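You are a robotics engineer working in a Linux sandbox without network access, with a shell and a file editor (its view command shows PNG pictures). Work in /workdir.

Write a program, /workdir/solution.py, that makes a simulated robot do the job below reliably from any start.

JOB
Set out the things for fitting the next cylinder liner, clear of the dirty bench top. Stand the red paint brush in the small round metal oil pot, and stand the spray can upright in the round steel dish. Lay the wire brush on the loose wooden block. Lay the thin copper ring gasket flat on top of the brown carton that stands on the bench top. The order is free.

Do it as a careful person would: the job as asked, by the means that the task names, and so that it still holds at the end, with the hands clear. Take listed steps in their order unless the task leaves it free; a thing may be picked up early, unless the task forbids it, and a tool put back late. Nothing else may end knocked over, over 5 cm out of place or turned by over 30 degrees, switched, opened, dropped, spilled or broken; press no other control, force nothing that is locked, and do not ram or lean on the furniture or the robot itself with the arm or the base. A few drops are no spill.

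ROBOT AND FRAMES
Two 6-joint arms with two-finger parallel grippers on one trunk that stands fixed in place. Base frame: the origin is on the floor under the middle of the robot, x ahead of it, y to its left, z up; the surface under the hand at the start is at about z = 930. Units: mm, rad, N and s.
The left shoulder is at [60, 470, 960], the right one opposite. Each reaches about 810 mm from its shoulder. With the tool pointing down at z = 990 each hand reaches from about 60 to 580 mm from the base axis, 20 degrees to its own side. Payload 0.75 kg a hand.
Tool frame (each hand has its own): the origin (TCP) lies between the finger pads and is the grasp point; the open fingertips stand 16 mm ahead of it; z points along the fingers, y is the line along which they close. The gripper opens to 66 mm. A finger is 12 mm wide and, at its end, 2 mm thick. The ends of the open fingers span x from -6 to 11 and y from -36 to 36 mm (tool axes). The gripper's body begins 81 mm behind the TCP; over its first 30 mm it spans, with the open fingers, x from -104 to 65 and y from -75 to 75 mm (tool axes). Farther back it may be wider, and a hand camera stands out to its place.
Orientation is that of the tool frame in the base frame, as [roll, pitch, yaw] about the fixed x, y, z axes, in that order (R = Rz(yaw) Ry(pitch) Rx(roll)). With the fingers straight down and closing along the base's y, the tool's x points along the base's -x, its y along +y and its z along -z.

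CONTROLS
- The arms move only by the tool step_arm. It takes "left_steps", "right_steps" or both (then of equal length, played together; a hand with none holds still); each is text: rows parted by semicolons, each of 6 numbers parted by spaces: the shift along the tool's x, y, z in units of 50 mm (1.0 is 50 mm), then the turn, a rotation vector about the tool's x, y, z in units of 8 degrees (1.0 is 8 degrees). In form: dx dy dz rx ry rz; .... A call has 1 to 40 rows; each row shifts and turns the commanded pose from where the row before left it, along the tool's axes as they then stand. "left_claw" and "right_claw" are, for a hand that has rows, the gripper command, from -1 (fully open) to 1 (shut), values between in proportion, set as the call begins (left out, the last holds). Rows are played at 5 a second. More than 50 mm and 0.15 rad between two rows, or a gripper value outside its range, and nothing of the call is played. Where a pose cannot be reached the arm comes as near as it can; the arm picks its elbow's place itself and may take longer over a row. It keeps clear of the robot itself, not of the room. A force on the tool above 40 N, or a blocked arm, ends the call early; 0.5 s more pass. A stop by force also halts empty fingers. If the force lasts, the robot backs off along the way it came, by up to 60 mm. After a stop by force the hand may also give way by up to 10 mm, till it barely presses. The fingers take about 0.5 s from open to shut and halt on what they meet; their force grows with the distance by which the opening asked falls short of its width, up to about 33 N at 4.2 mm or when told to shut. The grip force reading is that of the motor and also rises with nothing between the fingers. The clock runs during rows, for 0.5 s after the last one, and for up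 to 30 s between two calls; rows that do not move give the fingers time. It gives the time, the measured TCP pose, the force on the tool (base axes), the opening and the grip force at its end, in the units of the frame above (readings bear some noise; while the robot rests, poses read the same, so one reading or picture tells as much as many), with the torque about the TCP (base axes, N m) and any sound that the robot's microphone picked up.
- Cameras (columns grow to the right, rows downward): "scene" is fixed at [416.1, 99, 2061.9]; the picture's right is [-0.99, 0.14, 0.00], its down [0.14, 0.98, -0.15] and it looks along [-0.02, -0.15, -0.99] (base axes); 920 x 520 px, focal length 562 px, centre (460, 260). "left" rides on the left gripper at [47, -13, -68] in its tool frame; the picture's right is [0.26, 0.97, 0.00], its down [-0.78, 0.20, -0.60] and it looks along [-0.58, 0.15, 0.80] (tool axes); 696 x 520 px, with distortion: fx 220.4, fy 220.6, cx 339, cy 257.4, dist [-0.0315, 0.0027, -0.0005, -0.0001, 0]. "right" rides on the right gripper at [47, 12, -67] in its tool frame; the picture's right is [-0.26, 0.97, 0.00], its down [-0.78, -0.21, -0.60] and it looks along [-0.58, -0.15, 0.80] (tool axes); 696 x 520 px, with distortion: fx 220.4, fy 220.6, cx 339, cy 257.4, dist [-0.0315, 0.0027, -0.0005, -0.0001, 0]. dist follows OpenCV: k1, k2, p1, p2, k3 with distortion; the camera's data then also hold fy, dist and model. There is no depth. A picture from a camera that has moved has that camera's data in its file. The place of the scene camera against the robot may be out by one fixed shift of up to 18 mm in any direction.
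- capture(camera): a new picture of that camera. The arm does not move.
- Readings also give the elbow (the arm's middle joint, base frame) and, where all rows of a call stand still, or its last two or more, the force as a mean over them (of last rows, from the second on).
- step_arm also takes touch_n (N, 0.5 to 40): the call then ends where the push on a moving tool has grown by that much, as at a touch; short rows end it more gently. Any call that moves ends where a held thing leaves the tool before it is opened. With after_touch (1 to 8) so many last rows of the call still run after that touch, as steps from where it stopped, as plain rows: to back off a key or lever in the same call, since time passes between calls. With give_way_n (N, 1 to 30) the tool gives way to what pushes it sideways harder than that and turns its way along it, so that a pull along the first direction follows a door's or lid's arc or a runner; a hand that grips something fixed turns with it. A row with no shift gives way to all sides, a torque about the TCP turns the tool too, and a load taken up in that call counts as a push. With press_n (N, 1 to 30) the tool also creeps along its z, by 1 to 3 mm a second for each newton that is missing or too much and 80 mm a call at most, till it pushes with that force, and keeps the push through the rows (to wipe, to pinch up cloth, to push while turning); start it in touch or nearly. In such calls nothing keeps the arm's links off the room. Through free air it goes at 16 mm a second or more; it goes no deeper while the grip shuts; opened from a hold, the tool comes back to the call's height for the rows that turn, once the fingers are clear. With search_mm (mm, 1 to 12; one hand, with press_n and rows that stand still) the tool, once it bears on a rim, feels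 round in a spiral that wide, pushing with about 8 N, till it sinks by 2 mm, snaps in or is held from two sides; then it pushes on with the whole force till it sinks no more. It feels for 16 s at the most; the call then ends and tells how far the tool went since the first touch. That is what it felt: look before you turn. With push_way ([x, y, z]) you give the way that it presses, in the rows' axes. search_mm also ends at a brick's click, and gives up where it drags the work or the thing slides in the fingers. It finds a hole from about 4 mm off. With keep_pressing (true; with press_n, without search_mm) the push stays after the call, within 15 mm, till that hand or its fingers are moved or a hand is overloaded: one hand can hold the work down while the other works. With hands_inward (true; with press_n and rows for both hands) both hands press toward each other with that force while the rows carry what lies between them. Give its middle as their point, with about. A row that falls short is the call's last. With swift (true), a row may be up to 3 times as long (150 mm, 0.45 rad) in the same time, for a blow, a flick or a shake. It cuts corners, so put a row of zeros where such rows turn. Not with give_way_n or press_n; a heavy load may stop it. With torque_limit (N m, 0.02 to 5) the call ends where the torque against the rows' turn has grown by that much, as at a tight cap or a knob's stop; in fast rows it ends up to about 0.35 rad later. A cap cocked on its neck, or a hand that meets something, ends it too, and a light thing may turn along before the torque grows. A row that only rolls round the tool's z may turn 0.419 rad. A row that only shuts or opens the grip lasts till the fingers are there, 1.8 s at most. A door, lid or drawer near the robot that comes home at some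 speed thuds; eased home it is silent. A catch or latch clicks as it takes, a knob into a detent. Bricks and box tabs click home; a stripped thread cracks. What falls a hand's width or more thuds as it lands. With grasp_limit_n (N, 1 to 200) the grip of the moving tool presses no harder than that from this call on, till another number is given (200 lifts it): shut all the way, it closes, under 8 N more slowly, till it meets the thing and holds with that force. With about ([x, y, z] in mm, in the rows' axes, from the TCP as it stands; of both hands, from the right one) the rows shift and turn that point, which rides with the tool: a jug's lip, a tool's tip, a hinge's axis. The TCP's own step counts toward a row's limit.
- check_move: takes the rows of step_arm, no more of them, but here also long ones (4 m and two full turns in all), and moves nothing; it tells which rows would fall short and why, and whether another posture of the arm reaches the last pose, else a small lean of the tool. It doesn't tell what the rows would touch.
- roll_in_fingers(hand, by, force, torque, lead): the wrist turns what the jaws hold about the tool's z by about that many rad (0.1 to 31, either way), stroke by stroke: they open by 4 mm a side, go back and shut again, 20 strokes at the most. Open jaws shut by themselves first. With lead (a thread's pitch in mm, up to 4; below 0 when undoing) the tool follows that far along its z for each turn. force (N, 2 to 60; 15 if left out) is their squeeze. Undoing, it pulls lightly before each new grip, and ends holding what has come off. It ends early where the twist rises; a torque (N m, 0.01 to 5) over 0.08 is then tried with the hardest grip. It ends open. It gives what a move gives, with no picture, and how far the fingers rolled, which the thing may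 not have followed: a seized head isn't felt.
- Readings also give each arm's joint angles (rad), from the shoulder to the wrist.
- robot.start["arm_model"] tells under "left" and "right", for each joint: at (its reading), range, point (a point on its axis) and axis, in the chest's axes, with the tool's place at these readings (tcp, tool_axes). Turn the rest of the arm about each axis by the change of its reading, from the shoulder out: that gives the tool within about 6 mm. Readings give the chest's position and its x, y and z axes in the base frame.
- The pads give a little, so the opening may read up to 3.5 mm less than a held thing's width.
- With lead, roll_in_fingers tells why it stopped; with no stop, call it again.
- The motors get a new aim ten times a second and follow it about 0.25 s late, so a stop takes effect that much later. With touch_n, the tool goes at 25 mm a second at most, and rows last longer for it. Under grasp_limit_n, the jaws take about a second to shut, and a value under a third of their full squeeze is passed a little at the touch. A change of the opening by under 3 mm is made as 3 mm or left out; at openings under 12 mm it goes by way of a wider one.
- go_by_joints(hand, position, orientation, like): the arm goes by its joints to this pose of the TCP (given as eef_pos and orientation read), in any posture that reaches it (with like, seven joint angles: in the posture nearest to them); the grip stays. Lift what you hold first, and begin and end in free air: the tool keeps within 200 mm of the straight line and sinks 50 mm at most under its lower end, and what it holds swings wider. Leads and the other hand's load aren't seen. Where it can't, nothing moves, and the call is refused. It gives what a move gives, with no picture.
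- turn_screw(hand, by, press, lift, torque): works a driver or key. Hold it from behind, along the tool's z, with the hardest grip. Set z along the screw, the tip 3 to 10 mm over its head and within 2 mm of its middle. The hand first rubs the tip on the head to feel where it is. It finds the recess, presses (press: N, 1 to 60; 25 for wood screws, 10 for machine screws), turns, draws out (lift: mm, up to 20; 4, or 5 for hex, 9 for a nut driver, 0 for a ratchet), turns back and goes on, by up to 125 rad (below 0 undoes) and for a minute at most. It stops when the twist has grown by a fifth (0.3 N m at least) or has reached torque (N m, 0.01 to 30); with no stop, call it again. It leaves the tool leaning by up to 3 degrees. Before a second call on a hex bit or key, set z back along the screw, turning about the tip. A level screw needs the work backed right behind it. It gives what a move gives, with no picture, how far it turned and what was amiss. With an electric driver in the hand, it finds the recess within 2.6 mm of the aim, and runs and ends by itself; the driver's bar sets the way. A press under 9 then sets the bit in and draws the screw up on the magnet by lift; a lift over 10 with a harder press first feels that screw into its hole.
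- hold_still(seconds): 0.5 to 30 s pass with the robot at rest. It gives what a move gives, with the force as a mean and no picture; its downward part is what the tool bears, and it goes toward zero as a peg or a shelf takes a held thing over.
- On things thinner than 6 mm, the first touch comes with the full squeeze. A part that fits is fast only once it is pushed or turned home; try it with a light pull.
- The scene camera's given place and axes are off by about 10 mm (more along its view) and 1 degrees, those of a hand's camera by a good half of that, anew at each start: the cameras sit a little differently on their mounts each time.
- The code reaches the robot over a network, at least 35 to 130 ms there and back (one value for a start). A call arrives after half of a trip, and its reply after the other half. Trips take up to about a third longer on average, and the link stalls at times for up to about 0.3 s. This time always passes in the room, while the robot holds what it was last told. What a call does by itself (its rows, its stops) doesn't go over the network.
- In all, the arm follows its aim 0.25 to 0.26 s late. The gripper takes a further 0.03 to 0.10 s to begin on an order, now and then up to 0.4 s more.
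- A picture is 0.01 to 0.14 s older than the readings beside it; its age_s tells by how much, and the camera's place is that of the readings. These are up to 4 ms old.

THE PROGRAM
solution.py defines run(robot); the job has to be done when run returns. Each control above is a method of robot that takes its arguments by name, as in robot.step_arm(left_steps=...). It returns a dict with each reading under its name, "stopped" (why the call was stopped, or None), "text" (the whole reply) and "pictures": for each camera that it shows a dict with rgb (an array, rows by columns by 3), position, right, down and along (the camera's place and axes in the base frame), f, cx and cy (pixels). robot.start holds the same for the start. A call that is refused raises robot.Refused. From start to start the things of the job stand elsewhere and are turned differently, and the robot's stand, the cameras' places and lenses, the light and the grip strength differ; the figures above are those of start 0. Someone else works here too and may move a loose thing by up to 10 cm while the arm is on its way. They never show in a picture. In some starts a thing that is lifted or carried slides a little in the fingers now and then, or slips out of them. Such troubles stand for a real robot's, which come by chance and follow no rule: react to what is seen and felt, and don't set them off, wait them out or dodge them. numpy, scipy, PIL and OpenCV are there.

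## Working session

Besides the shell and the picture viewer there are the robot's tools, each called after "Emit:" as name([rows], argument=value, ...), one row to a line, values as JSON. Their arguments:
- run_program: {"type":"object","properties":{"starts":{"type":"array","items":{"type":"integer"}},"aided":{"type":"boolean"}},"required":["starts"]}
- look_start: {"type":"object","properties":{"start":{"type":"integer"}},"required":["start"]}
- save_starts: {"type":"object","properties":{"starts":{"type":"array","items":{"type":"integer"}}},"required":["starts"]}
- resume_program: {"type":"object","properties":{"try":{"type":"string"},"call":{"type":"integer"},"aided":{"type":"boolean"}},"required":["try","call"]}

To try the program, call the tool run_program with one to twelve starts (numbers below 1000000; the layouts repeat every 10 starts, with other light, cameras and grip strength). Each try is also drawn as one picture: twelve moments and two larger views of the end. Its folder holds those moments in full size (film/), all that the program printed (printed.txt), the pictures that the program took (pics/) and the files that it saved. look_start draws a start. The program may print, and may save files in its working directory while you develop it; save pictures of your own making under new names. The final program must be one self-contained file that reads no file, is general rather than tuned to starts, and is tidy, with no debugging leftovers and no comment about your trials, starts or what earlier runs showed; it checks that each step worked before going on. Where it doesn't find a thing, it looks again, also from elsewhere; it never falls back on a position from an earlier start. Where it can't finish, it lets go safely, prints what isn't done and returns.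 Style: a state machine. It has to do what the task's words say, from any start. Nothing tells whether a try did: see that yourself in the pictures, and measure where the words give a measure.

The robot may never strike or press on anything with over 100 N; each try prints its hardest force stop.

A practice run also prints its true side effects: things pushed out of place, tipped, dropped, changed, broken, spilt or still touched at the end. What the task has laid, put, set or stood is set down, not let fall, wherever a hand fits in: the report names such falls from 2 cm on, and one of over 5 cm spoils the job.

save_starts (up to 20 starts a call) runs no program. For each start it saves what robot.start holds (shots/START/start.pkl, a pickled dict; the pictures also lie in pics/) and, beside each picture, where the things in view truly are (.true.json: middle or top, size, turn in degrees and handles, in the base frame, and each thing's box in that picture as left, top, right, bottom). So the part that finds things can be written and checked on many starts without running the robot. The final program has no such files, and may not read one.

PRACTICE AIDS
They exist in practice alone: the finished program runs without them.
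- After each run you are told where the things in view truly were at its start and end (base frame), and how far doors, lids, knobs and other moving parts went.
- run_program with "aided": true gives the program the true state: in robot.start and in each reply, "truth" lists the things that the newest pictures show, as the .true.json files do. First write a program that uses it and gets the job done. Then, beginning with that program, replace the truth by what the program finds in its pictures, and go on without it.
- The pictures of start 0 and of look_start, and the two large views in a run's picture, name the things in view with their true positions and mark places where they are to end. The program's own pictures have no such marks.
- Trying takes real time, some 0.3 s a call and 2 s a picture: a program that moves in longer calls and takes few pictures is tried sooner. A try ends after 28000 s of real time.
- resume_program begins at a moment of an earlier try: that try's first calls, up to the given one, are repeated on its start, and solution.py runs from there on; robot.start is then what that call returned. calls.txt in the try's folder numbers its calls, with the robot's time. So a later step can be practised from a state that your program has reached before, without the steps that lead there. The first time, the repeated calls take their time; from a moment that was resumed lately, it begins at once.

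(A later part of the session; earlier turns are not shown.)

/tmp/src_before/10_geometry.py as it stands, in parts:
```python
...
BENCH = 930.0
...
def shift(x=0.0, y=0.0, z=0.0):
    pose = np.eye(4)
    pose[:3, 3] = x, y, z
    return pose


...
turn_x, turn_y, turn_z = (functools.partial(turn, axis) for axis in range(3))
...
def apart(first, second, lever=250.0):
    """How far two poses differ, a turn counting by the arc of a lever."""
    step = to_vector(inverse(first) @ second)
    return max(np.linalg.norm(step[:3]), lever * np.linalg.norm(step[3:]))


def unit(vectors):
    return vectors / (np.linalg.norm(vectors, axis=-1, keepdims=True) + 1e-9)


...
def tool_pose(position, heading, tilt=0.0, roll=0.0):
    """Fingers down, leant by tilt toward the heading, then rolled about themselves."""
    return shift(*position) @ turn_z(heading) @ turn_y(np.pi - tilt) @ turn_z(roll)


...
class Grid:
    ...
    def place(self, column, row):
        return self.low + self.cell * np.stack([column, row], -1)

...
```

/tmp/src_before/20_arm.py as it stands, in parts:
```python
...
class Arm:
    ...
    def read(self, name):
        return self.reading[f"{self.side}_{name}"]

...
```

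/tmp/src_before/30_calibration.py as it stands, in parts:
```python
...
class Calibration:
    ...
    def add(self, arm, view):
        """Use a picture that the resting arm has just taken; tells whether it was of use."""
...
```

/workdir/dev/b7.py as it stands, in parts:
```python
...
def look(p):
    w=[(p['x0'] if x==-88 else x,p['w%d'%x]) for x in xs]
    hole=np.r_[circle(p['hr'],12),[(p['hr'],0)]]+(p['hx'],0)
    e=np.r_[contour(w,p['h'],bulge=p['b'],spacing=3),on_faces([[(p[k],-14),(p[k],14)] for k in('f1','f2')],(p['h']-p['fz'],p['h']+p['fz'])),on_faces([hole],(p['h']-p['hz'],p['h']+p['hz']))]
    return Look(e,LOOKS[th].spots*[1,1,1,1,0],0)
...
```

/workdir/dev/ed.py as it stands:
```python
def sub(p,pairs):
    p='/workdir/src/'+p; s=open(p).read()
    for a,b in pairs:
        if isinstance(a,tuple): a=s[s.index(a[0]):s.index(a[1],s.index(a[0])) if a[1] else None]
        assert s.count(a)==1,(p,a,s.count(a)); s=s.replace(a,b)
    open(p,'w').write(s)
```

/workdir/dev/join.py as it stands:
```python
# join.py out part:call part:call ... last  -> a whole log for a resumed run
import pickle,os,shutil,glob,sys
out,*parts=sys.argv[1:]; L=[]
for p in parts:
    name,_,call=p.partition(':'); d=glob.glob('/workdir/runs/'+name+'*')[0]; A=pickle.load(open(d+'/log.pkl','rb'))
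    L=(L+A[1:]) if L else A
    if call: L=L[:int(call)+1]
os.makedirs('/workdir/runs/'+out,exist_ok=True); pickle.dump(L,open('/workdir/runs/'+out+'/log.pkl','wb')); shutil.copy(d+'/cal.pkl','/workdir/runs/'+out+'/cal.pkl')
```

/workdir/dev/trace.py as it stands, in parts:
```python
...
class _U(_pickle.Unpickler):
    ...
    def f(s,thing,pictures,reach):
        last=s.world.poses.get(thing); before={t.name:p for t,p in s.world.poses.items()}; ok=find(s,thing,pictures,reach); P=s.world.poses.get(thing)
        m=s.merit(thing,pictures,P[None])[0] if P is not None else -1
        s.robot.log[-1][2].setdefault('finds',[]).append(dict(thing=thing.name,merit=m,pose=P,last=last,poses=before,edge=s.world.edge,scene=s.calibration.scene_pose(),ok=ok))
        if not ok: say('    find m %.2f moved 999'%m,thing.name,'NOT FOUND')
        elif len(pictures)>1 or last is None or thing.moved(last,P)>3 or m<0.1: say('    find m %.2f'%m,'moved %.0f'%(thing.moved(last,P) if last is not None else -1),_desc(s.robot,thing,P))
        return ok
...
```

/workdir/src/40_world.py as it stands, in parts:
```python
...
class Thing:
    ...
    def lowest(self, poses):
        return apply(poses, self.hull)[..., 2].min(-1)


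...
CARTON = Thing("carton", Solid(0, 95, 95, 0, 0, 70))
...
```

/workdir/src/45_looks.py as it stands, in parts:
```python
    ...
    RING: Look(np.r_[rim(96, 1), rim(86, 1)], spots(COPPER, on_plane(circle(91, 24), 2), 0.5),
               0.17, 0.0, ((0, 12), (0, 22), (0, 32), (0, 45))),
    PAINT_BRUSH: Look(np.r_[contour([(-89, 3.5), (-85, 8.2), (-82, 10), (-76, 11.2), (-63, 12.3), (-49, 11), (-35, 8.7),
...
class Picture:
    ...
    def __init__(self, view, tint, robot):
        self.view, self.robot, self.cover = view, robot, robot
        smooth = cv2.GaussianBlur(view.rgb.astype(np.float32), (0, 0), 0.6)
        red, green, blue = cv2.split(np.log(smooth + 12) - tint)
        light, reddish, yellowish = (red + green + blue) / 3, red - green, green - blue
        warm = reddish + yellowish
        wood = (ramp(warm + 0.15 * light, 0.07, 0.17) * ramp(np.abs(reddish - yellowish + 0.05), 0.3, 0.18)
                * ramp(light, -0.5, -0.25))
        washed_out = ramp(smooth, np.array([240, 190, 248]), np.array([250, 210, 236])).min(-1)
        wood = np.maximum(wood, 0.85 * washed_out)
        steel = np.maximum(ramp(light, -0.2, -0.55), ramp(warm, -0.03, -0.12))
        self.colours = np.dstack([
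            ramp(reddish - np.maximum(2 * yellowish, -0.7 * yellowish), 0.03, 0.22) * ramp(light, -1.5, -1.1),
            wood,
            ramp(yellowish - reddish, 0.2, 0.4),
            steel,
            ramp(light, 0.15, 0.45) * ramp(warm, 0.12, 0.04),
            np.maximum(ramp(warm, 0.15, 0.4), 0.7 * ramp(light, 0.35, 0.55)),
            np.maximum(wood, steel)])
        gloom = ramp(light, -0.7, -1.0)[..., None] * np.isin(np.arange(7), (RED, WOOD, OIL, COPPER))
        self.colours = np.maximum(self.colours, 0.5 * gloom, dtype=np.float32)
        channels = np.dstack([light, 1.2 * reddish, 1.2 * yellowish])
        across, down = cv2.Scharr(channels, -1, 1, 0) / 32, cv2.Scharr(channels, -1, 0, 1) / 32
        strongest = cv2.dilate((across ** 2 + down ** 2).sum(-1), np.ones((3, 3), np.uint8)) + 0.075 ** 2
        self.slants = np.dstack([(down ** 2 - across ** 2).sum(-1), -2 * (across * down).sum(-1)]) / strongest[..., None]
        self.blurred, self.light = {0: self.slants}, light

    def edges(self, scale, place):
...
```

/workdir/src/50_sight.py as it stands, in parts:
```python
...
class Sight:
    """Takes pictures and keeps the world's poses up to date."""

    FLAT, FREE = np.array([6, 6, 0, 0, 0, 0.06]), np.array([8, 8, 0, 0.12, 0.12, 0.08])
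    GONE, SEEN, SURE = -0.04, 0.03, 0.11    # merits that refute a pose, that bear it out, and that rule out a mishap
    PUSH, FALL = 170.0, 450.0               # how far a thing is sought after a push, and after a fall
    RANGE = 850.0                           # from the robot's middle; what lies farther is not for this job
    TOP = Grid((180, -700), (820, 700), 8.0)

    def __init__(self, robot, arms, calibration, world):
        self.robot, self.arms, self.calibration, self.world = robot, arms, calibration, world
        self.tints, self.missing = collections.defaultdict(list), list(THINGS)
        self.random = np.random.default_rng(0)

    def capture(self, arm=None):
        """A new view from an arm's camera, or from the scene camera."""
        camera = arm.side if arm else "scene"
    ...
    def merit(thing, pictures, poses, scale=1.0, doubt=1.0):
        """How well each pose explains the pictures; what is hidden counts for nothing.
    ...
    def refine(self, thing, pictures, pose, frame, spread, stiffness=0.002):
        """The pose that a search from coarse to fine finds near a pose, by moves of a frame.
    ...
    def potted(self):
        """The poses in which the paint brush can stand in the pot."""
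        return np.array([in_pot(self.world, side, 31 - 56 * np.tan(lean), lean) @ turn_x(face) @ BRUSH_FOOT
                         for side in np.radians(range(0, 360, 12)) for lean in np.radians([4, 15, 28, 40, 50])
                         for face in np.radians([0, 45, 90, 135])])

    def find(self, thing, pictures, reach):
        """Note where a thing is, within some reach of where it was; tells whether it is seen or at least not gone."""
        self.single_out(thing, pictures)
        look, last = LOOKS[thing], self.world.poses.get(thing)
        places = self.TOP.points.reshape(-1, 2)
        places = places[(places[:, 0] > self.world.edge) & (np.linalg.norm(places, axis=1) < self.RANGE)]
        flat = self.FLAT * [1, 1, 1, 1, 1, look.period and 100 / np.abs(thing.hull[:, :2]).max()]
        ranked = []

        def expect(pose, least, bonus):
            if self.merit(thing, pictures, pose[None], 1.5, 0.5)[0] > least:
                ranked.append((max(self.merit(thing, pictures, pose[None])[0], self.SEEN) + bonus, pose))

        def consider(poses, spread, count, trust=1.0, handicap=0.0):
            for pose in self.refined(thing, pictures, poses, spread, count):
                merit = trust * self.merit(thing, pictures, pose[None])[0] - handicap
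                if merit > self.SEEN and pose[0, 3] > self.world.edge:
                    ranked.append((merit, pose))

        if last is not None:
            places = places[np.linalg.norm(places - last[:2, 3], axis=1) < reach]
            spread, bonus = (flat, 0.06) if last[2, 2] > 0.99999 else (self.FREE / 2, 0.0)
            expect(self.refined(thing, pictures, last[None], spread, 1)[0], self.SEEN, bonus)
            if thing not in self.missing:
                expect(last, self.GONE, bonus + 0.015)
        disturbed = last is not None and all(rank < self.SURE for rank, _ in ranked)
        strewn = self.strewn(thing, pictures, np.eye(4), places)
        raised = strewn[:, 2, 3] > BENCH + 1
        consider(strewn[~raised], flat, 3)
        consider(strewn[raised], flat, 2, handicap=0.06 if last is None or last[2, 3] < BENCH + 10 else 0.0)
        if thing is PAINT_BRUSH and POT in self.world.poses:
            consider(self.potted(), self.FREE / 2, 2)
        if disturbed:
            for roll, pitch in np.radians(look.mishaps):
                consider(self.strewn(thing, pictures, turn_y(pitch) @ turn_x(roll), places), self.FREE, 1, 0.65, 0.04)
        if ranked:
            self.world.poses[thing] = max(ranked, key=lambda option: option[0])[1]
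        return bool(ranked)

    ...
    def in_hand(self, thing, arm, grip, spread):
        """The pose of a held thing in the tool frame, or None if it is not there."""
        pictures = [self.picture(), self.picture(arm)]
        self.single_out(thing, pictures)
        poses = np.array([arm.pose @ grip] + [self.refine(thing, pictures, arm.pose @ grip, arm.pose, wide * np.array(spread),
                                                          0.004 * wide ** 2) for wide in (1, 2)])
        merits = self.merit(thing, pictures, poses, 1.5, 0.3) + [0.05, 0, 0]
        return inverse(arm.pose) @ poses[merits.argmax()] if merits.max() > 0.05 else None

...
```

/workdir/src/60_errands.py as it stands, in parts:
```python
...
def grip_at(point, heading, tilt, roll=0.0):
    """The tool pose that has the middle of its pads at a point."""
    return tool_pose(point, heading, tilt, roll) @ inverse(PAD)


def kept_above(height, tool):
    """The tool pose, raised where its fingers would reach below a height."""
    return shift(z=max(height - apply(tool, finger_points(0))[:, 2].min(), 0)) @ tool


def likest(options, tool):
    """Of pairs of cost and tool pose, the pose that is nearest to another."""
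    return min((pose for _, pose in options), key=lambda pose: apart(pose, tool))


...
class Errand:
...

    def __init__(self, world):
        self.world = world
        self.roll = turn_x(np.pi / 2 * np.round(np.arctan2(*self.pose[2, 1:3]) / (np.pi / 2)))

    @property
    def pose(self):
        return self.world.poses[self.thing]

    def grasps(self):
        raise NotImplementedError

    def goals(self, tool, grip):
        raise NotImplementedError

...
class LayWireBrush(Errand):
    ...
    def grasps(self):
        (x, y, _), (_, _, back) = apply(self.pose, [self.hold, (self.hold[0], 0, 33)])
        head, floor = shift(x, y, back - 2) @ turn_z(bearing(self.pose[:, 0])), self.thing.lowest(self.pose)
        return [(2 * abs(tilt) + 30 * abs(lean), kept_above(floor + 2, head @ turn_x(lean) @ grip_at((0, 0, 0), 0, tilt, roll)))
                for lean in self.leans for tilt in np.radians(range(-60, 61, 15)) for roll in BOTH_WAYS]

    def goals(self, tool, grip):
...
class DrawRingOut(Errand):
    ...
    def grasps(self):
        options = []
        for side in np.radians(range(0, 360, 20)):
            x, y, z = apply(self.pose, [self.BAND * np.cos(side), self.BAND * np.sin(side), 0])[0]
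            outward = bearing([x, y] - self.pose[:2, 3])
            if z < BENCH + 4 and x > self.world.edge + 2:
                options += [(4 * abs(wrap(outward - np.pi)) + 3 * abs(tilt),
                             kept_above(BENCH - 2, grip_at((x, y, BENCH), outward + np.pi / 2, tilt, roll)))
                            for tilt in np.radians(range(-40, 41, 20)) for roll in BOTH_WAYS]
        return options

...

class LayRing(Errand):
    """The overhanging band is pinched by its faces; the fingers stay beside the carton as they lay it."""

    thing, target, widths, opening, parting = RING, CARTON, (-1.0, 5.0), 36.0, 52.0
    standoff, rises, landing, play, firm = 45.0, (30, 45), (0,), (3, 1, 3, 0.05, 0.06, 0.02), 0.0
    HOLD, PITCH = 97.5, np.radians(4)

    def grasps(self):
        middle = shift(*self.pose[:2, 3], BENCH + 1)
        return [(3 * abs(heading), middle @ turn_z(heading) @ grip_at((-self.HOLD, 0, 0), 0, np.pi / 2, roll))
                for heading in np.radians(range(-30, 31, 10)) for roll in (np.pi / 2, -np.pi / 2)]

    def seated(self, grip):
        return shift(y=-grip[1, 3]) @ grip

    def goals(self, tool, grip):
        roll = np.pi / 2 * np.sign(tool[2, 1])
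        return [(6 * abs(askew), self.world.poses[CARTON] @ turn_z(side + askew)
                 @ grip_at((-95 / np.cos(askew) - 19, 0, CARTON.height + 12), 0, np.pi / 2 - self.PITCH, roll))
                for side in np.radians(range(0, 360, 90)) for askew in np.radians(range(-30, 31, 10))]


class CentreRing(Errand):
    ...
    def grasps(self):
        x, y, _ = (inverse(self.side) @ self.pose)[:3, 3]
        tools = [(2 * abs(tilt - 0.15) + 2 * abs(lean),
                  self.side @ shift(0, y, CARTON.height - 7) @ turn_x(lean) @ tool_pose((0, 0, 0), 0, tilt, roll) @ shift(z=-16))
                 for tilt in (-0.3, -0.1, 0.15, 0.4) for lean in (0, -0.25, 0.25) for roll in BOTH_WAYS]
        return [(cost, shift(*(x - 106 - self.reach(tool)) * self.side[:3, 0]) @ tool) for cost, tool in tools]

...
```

View /workdir/runs/030_start41/film.png

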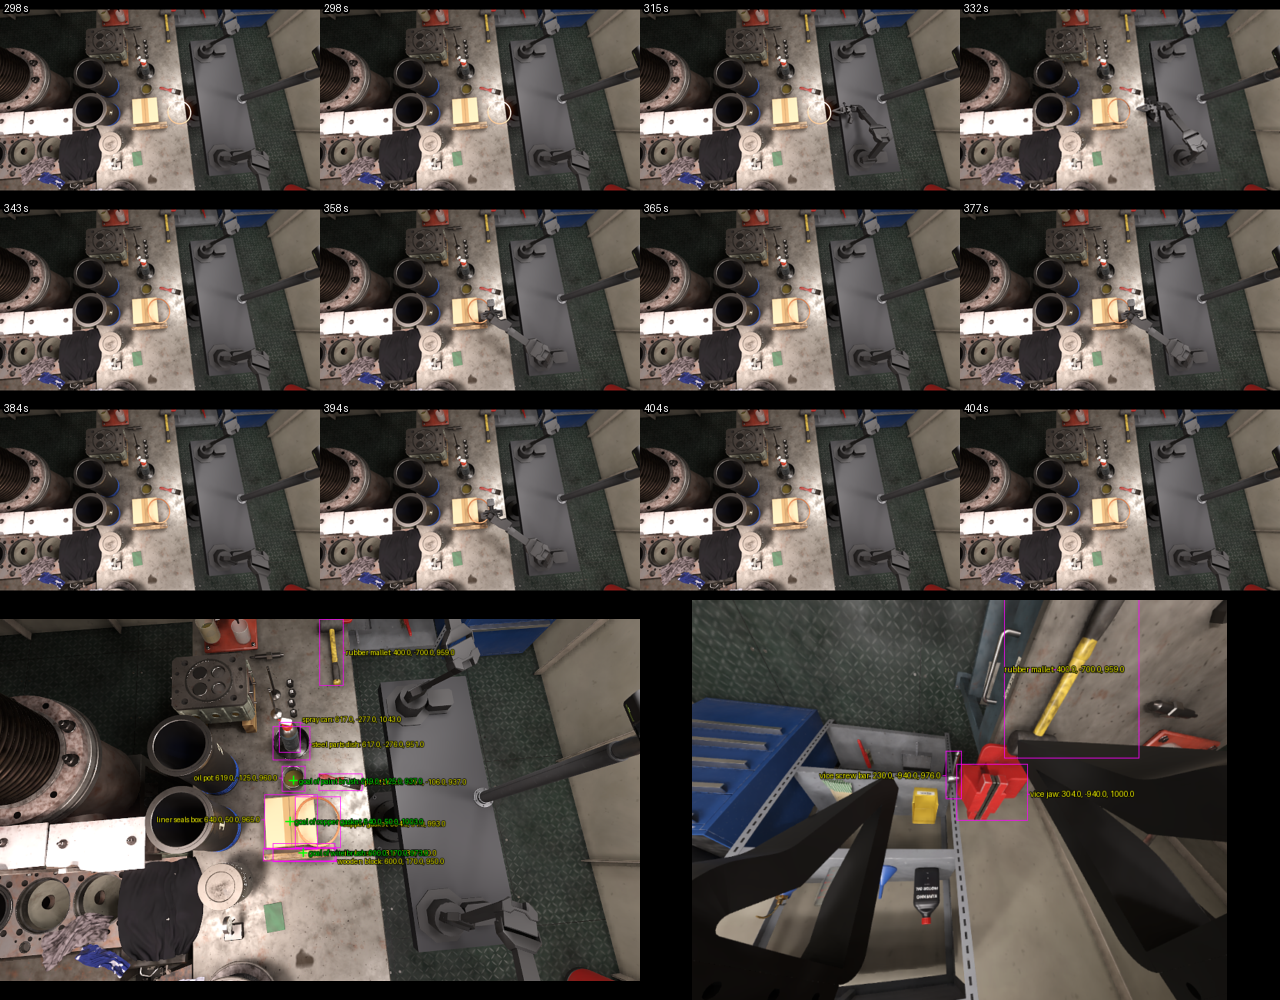

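```bash
cd /workdir && python3 - <<'E'
exec(open('/workdir/dev/ed.py').read())
sub('45_looks.py',[("""after a fall

""","""after a fall
    hang: float = 0.0       # about how far over the bench it may then be caught on something

"""),
("((0, 12), (0, 22), (0, 32), (0, 45))),","((0, 12), (0, 22), (0, 32), (0, 45)), 12.0),")])
sub('50_sight.py',[("""        ranked = []
""","""        free, ranked = self.FREE + [0, 0, look.hang, 0, 0, 0], []
"""),
("else (self.FREE / 2, 0.0)","else (free / 2, 0.0)"),
("consider(self.potted(), self.FREE / 2, 2)","consider(self.potted(), free / 2, 2)"),
("places), self.FREE, 1, 0.65","places), free, 1, 0.65")])
sub('60_errands.py',[("if z < BENCH + 4 and x > self.world.edge + 2:","if z < self.thing.lowest(self.pose) + 5 and x > self.world.edge + 2:")])
E
python3 dev/join.py 930_start41 018_start41:145 030_start41; python3 dev/r1.py 930/41:162:ring 930/41:165:ring 927/41:163:ring 2>&1 | cut -c1-200 | grep -v '^  -'; echo '{"run":"030_start41","call":160}' > dev/resume.json; dev/mk.sh
```

```text
930/41 163
  0.23 553  [543, 59, 1001] yaw 0 tilt 0 ERR [9, -2, 8] 
  0.23 553  [543, 59, 1001] yaw 0 tilt 0 ERR [9, -2, 8] 
  0.45 150  [531, 56, 988] yaw 165 tilt 25 ERR [-3, -5, -5] 
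  0.44 132  [531, 56, 993] yaw 174 tilt 27 ERR [-3, -5, 0] 
True copper ring [531, 56, 988] yaw 165 tilt 25 ERR [-3, -5, -5] true yaw -92.0 tilt 27
found 0.45 [([0.53, 0.92], [0.37])]
true 0.18 [([0.24, 0.53], [0.15])]
930/41 166
  0.41 1  [533, 55, 992] yaw -171 tilt 28 ERR [-1, -6, -1] 
  0.18 446  [525, 56, 1001] yaw 0 tilt 0 ERR [-9, -5, 8] 
True copper ring [533, 55, 992] yaw -171 tilt 28 ERR [-1, -6, -1] true yaw -92.0 tilt 27
found 0.41 [([0.29, 0.64], [0.35]), ([0.19, 0.42], [0.17])]
true 0.05 [([0.1, 0.25], [0.1]), ([0.03, 0.25], [-0.06])]
927/41 165
  0.06 583  [484, 37, 931] yaw 0 tilt 0 ERR [-10, -8, -44] 
  0.58 133  [491, 41, 970] yaw 179 tilt 26 ERR [-3, -4, -5] 
  0.56 164  [491, 41, 975] yaw 178 tilt 28 ERR [-3, -4, 0] 
  0.55 142  [491, 42, 981] yaw -176 tilt 28 ERR [-3, -3, 6] 
True copper ring [491, 41, 970] yaw 179 tilt 26 ERR [-3, -4, -5] true yaw -96.0 tilt 27
found 0.58 [([0.64, 0.91], [0.49])]
true 0.19 [([0.27, 0.65], [0.14])]
```

Emit:
resume_program(try="030_start41", call=160, aided=true)

```text
start 41: the program ran to its end; ended at 593 s after 119 calls; force stops 0; side effects: none; picture: runs/031_start41/film.png
truly, at the start (base frame, mm): paint brush middle [429.0, -106.0, 937.0], turned 161.0 degrees; oil pot middle [619.0, -125.0, 960.0], turned 107.0 degrees; spray can middle [371.0, -293.0, 1029.0], turned -1.0 degrees; steel parts dish middle [617.0, -276.0, 951.0], turned -6.0 degrees; wire brush middle [593.0, 390.0, 950.0], turned 110.0 degrees; wooden block middle [600.0, 170.0, 950.0], turned 0.0 degrees; copper gasket middle [430.0, 50.0, 931.0], turned -90.0 degrees; liner seals box middle [640.0, 50.0, 965.0], turned -90.0 degrees; spray button middle [372.0, -294.0, 1138.0], slid to -0.0 (shut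 0.0, open 4.0)
truly, at the end (base frame, mm): paint brush middle [583.0, -128.0, 1022.0], turned 1.0 degrees; oil pot middle [615.0, -127.0, 960.0], turned 108.0 degrees; spray can middle [617.0, -277.0, 1043.0], turned 23.0 degrees; steel parts dish middle [617.0, -276.0, 951.0], turned -6.0 degrees; wire brush middle [613.0, 178.0, 990.0], turned 179.0 degrees; wooden block middle [600.0, 170.0, 950.0], turned 0.0 degrees; copper gasket middle [633.0, 54.0, 1001.0], turned -95.0 degrees; liner seals box middle [640.0, 49.0, 965.0], turned -90.0 degrees; vice screw bar middle [230.0, -940.0, 976.0], turned to 0.0 degrees (shut 0.0, open 200.0); vice jaw middle [304.0, -940.0, 1000.0], slid to 0.0 (shut 0.0, open 80.0); rubber mallet middle [400.0, -700.0, 959.0], turned -90.0 degrees
truly, parts that move: spray button slides from 0 (shut) to 4 (open) mm: -0 at the start, -0 to -0 on the way, -0 at the end; vice screw bar turns from 0 (shut) to 200 (open) degrees: 0 at the start, 0 to 0 on the way, 0 at the end; vice jaw slides from 0 (shut) to 80 (open) mm: 0 at the start, 0 to 0 on the way, 0 at the end; spanner drawer slides from 0 (shut) to 340 (open) mm: 0 at the start, 0 to 0 on the way, 0 at the end
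```

```bash
cd /workdir && d=$(ls -d runs/0[3-8]*_start41 | tail -1); echo $d; grep -v 'wooden' $d/notes.txt | sed -n '1,44p' | cut -c1-170
```

```text
runs/031_start41
== survey 160 LayRing left
   162 l 47 t 342.7 [ 157.9  685.9 1234.4] err [-0.1 -3.1 -0.6] [-0.1  0.2  0.6] F [3.1, 2.2, 0.3] w 59.6 0.1  
    find m 0.10 moved 0 steel dish [609, -281, 951] yaw 0 tilt 0  ERR [-8, -5, 0] true yaw -6.0 tilt 0 z [930.0, 972.0]
    find m 0.14 moved 3 wire brush [613, 173, 990] yaw 178 tilt 0  ERR [0, -5, 0] true yaw 179.0 tilt 0 z [970.0, 1010.0]
    find m 0.45 moved 181 copper ring [531, 56, 988] yaw 172 tilt 25  ERR [-3, -5, -5] true yaw -92.0 tilt 27 z [948.0, 1038.0]
== choose 163 NoneType left
    plan cost 12.5 cpu 0.2
== approach 163 FlattenRing left
   164 l 28 t 356.1 [ 451.    57.8 1011.6] err [ 5.1  1.4 -0.3] [0.3 0.2 0.3] F [-16.6, 14.9, -4.8] w 29.6 0.0  
    find m 0.53 moved 8 copper ring [532, 56, 993] yaw 172 tilt 27  ERR [-2, -5, 0] true yaw -92.0 tilt 27 z [948.0, 1038.0]
   167 l 4 t 358.6 [ 451.5   57.6 1011.9] err [ 5.6  1.2 -0. ] [0.3 0.2 0.4] F [-15.0, 12.7, -3.7] w 29.6 0.1  
    find m 0.54 moved 0 copper ring [532, 56, 993] yaw 172 tilt 27  ERR [-2, -5, 0] true yaw -92.0 tilt 27 z [948.0, 1038.0]
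== grasp 169 FlattenRing left
   170 l 9 t 362.1 [453.8  39.7 965.5] err [ 2.  -0.4 -1.3] [0.1 0.1 0.1] F [1.0, -0.3, 5.9] w 29.6 0.0  
   171 l 5 t 363.7 [452.8  39.9 964.4] err [ 1.  -0.2 -2.4] [0.1 0.2 0.2] F [19.6, -19.2, 3.2] w 29.6 0.0  
   172 l 5 t 365.2 [451.7  40.1 965.7] err [-0.1 -0.  -1.1] [ 0.   0.1 -0.2] F [16.2, -15.8, 1.4] w 29.6 0.1  
    find m 0.50 moved 4 copper ring [531, 56, 994] yaw 168 tilt 27  ERR [-3, -5, 1] true yaw -92.0 tilt 27 z [948.0, 1038.0]
   175 l 7 t 368.4 [453.9  38.6 948.5] err [1.1 0.9 2.3] [-0.   0.1  0.7] F [6.2, -5.6, 12.6] w 29.2 0.1  
   176 l 5 t 370.0 [453.9  38.8 948.4] err [1.1 1.  2.3] [-0.2 -0.1  0.5] F [8.7, -4.2, 15.5] w 29.2 0.0  
   177 l 5 t 371.6 [454.5  35.8 948.5] err [ 1.7 -1.9  2.4] [-0.3 -0.1 -0.4] F [-18.2, 17.4, -3.5] w 29.6 0.0  
== carry 177 FlattenRing left
   178 l 14 t 375.0 [362.   43.2 948.1] err [-1.   0.5  2. ] [-0.2 -0.2 -0.1] F [12.8, -13.7, 0.8] w 29.6 0.2  
    plan cost 11.0 cpu 0.0
== set_down 178 FlattenRing left
   179 l 17 t 378.9 [321.2  45.6 947.6] err [-0.8  0.5 -0.5] [ 0.1 -0.3 -0. ] F [12.1, -14.3, 1.1] w 29.6 0.0  
== release 179 FlattenRing left
   180 l 3 t 380.1 [320.8  45.3 947.6] err [-1.2  0.2 -0.5] [ 0.  -0.3 -0.2] F [10.4, -13.6, 1.3] w 29.6 0.2  
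   181 l 11 t 382.9 [ 317.    70.2 1011. ] err [ 0.   1.4 -2.7] [ 0.1 -0.1  0.3] F [0.9, 0.0, -8.7] w 29.6 0.0  
== survey 181 FlattenRing left
   182 l 27 t 389.6 [ 158.7  688.2 1237.8] err [ 0.7 -0.8  2.8] [ 0.5 -0.1  0. ] F [0.9, 2.4, 8.8] w 29.6 0.1  
    find m 0.10 moved 0 steel dish [609, -281, 951] yaw 0 tilt 0  ERR [-8, -5, 0] true yaw -6.0 tilt 0 z [930.0, 972.0]
    find m 0.23 moved 110 copper ring [419, 55, 931] yaw 0 tilt 0  ERR [-3, -4, 0] true yaw -92.0 tilt 0 z [930.0, 932.0]
== choose 183 NoneType left
    plan cost 1.3 cpu 0.3
== approach 183 DrawRingOut left
   184 l 37 t 404.9 [ 330.7   57.1 1013.9] err [ 2.7 -1.  -0.1] [-0.   0.1  0. ] F [-7.7, 10.9, -0.5] w 29.6 0.1  
    find m 0.60 moved 0 copper ring [419, 55, 931] yaw 0 tilt 0  ERR [-3, -4, 0] true yaw -92.0 tilt 0 z [930.0, 932.0]
== grasp 186 DrawRingOut left
   187 l 9 t 408.6 [329.8  57.3 967.1] err [ 1.9 -0.8  1.1] [-0.1 -0.   0.3] F [-2.9, 7.3, -1.6] w 29.6 0.1  
   188 l 5 t 410.2 [328.9  57.3 966.5] err [ 0.9 -0.8  0.5] [-0.  -0.1  0. ] F [8.0, -11.7, -0.8] w 29.6 0.1  
    find m 0.46 moved 1 copper ring [420, 55, 931] yaw 0 tilt 0  ERR [-2, -4, 0] true yaw -92.0 tilt 0 z [930.0, 932.0]
   191 l 7 t 413.5 [329.1  57.9 945.9] err [ 0.1 -0.1  1.9] [-0.  -0.1 -0.3] F [4.9, -10.8, 17.4] w 29.2 0.0  
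   192 l 5 t 415.1 [329.1  57.9 945.9] err [0.1 0.  1.9] [-0.2  0.1 -0.1] F [1.1, -6.0, 15.8] w 29.2 0.0  
   193 l 5 t 416.7 [329.1  58.  946. ] err [0.1 0.  2. ] [-0.3  0.  -0.1] F [6.2, -9.1, 19.0] w 29.2 0.1  
```

```bash
cd /workdir && python3 - <<'E'
exec(open('/workdir/dev/ed.py').read())
sub('60_errands.py',[("key=lambda pose: apart(pose, tool))","key=lambda pose: apart(pose, tool), default=tool)"),
(("""    def goals(self, tool, grip):
        downhill""","""

class LayRing"""),"""    def __init__(self, world):
        super().__init__(world)
        downhill = unit(self.pose[:2, 2] * np.sign(self.pose[2, 2]))
        self.ends = [self.pose[:2, 3] + way * downhill for way in (120, 90, 65, 40)]

    def goals(self, tool, grip):
        return [(cost, shift(*end - (tool @ grip)[:2, 3]) @ tool)
                for cost, end in enumerate(self.ends) if end[0] > self.world.edge + 70]
"""),
("""        return [(2 * abs(tilt) + 30 * abs(lean), kept_above(floor + 2, head @ turn_x(lean) @ grip_at((0, 0, 0), 0, tilt, roll)))
""","""        return [(2 * abs(tilt) + 30 * abs(lean),
                 kept_above(floor + 2, head @ turn_x(lean) @ grip_at((0, 0, 0), 0, tilt, roll)))
"""),
("""        tools = [(2 * abs(tilt - 0.15) + 2 * abs(lean),
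                  self.side @ shift(0, y, CARTON.height - 7) @ turn_x(lean) @ tool_pose((0, 0, 0), 0, tilt, roll) @ shift(z=-16))
""","""        tips = self.side @ shift(0, y, CARTON.height - 7)
        tools = [(2 * abs(tilt - 0.15) + 2 * abs(lean),
                  tips @ turn_x(lean) @ tool_pose((0, 0, 0), 0, tilt, roll) @ shift(z=-16))
""")])
sub('50_sight.py',[(("        poses = np.array([arm.pose @ grip] + [self.refine","        merits = self.merit(thing, pictures, poses, 1.5"),
"""        poses = np.array([arm.pose @ grip] + [
            self.refine(thing, pictures, arm.pose @ grip, arm.pose, wide * np.array(spread), 0.004 * wide ** 2)
            for wide in (1, 2)])
""")])
sub('45_looks.py',[("""        self.slants = np.dstack([(down ** 2 - across ** 2).sum(-1), -2 * (across * down).sum(-1)]) / strongest[..., None]
""","""        self.slants = np.dstack([(down ** 2 - across ** 2).sum(-1), -2 * (across * down).sum(-1)])
        self.slants /= strongest[..., None]
""")])
p='/workdir/src/10_geometry.py'; s=open(p).read()
open(p,'w').write('''"""Sets out the things for fitting a cylinder liner.

The spray can goes into the steel dish, the wire brush onto the wooden block, the copper ring onto the carton and the
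paint brush into the oil pot. A state machine first ties the cameras to the arms, and then surveys the bench, chooses
an errand and carries it out, over and over, till a survey shows everything in its place.
"""

'''+s)
E
cat src/*.py > /tmp/f.py; awk 'length>120{print FILENAME": "FNR": "length}' /tmp/f.py; python3 -m pyflakes /tmp/f.py 2>&1 | head; python3 - <<'E'
import ast,re,collections
s=open('/tmp/f.py').read(); t=ast.parse(s)
words=collections.Counter(re.findall(r'[A-Za-z_]\w*',s))
names=set()
for n in ast.walk(t):
    if isinstance(n,(ast.FunctionDef,ast.ClassDef)): names.add(n.name)
    if isinstance(n,ast.Name) and isinstance(n.ctx,ast.Store): names.add(n.id)
    if isinstance(n,ast.Attribute) and isinstance(n.ctx,ast.Store): names.add(n.attr)
    if isinstance(n,ast.alias): names.add((n.asname or n.name).split('.')[0])
print([n for n in names if words[n]<2])
E
dev/mk.sh
```

```text
python3.13: No module named pyflakes
['put_back', 'recover', 'finish', 'calibrate', 'choose', 'release', 'set_down', 'approach']
```

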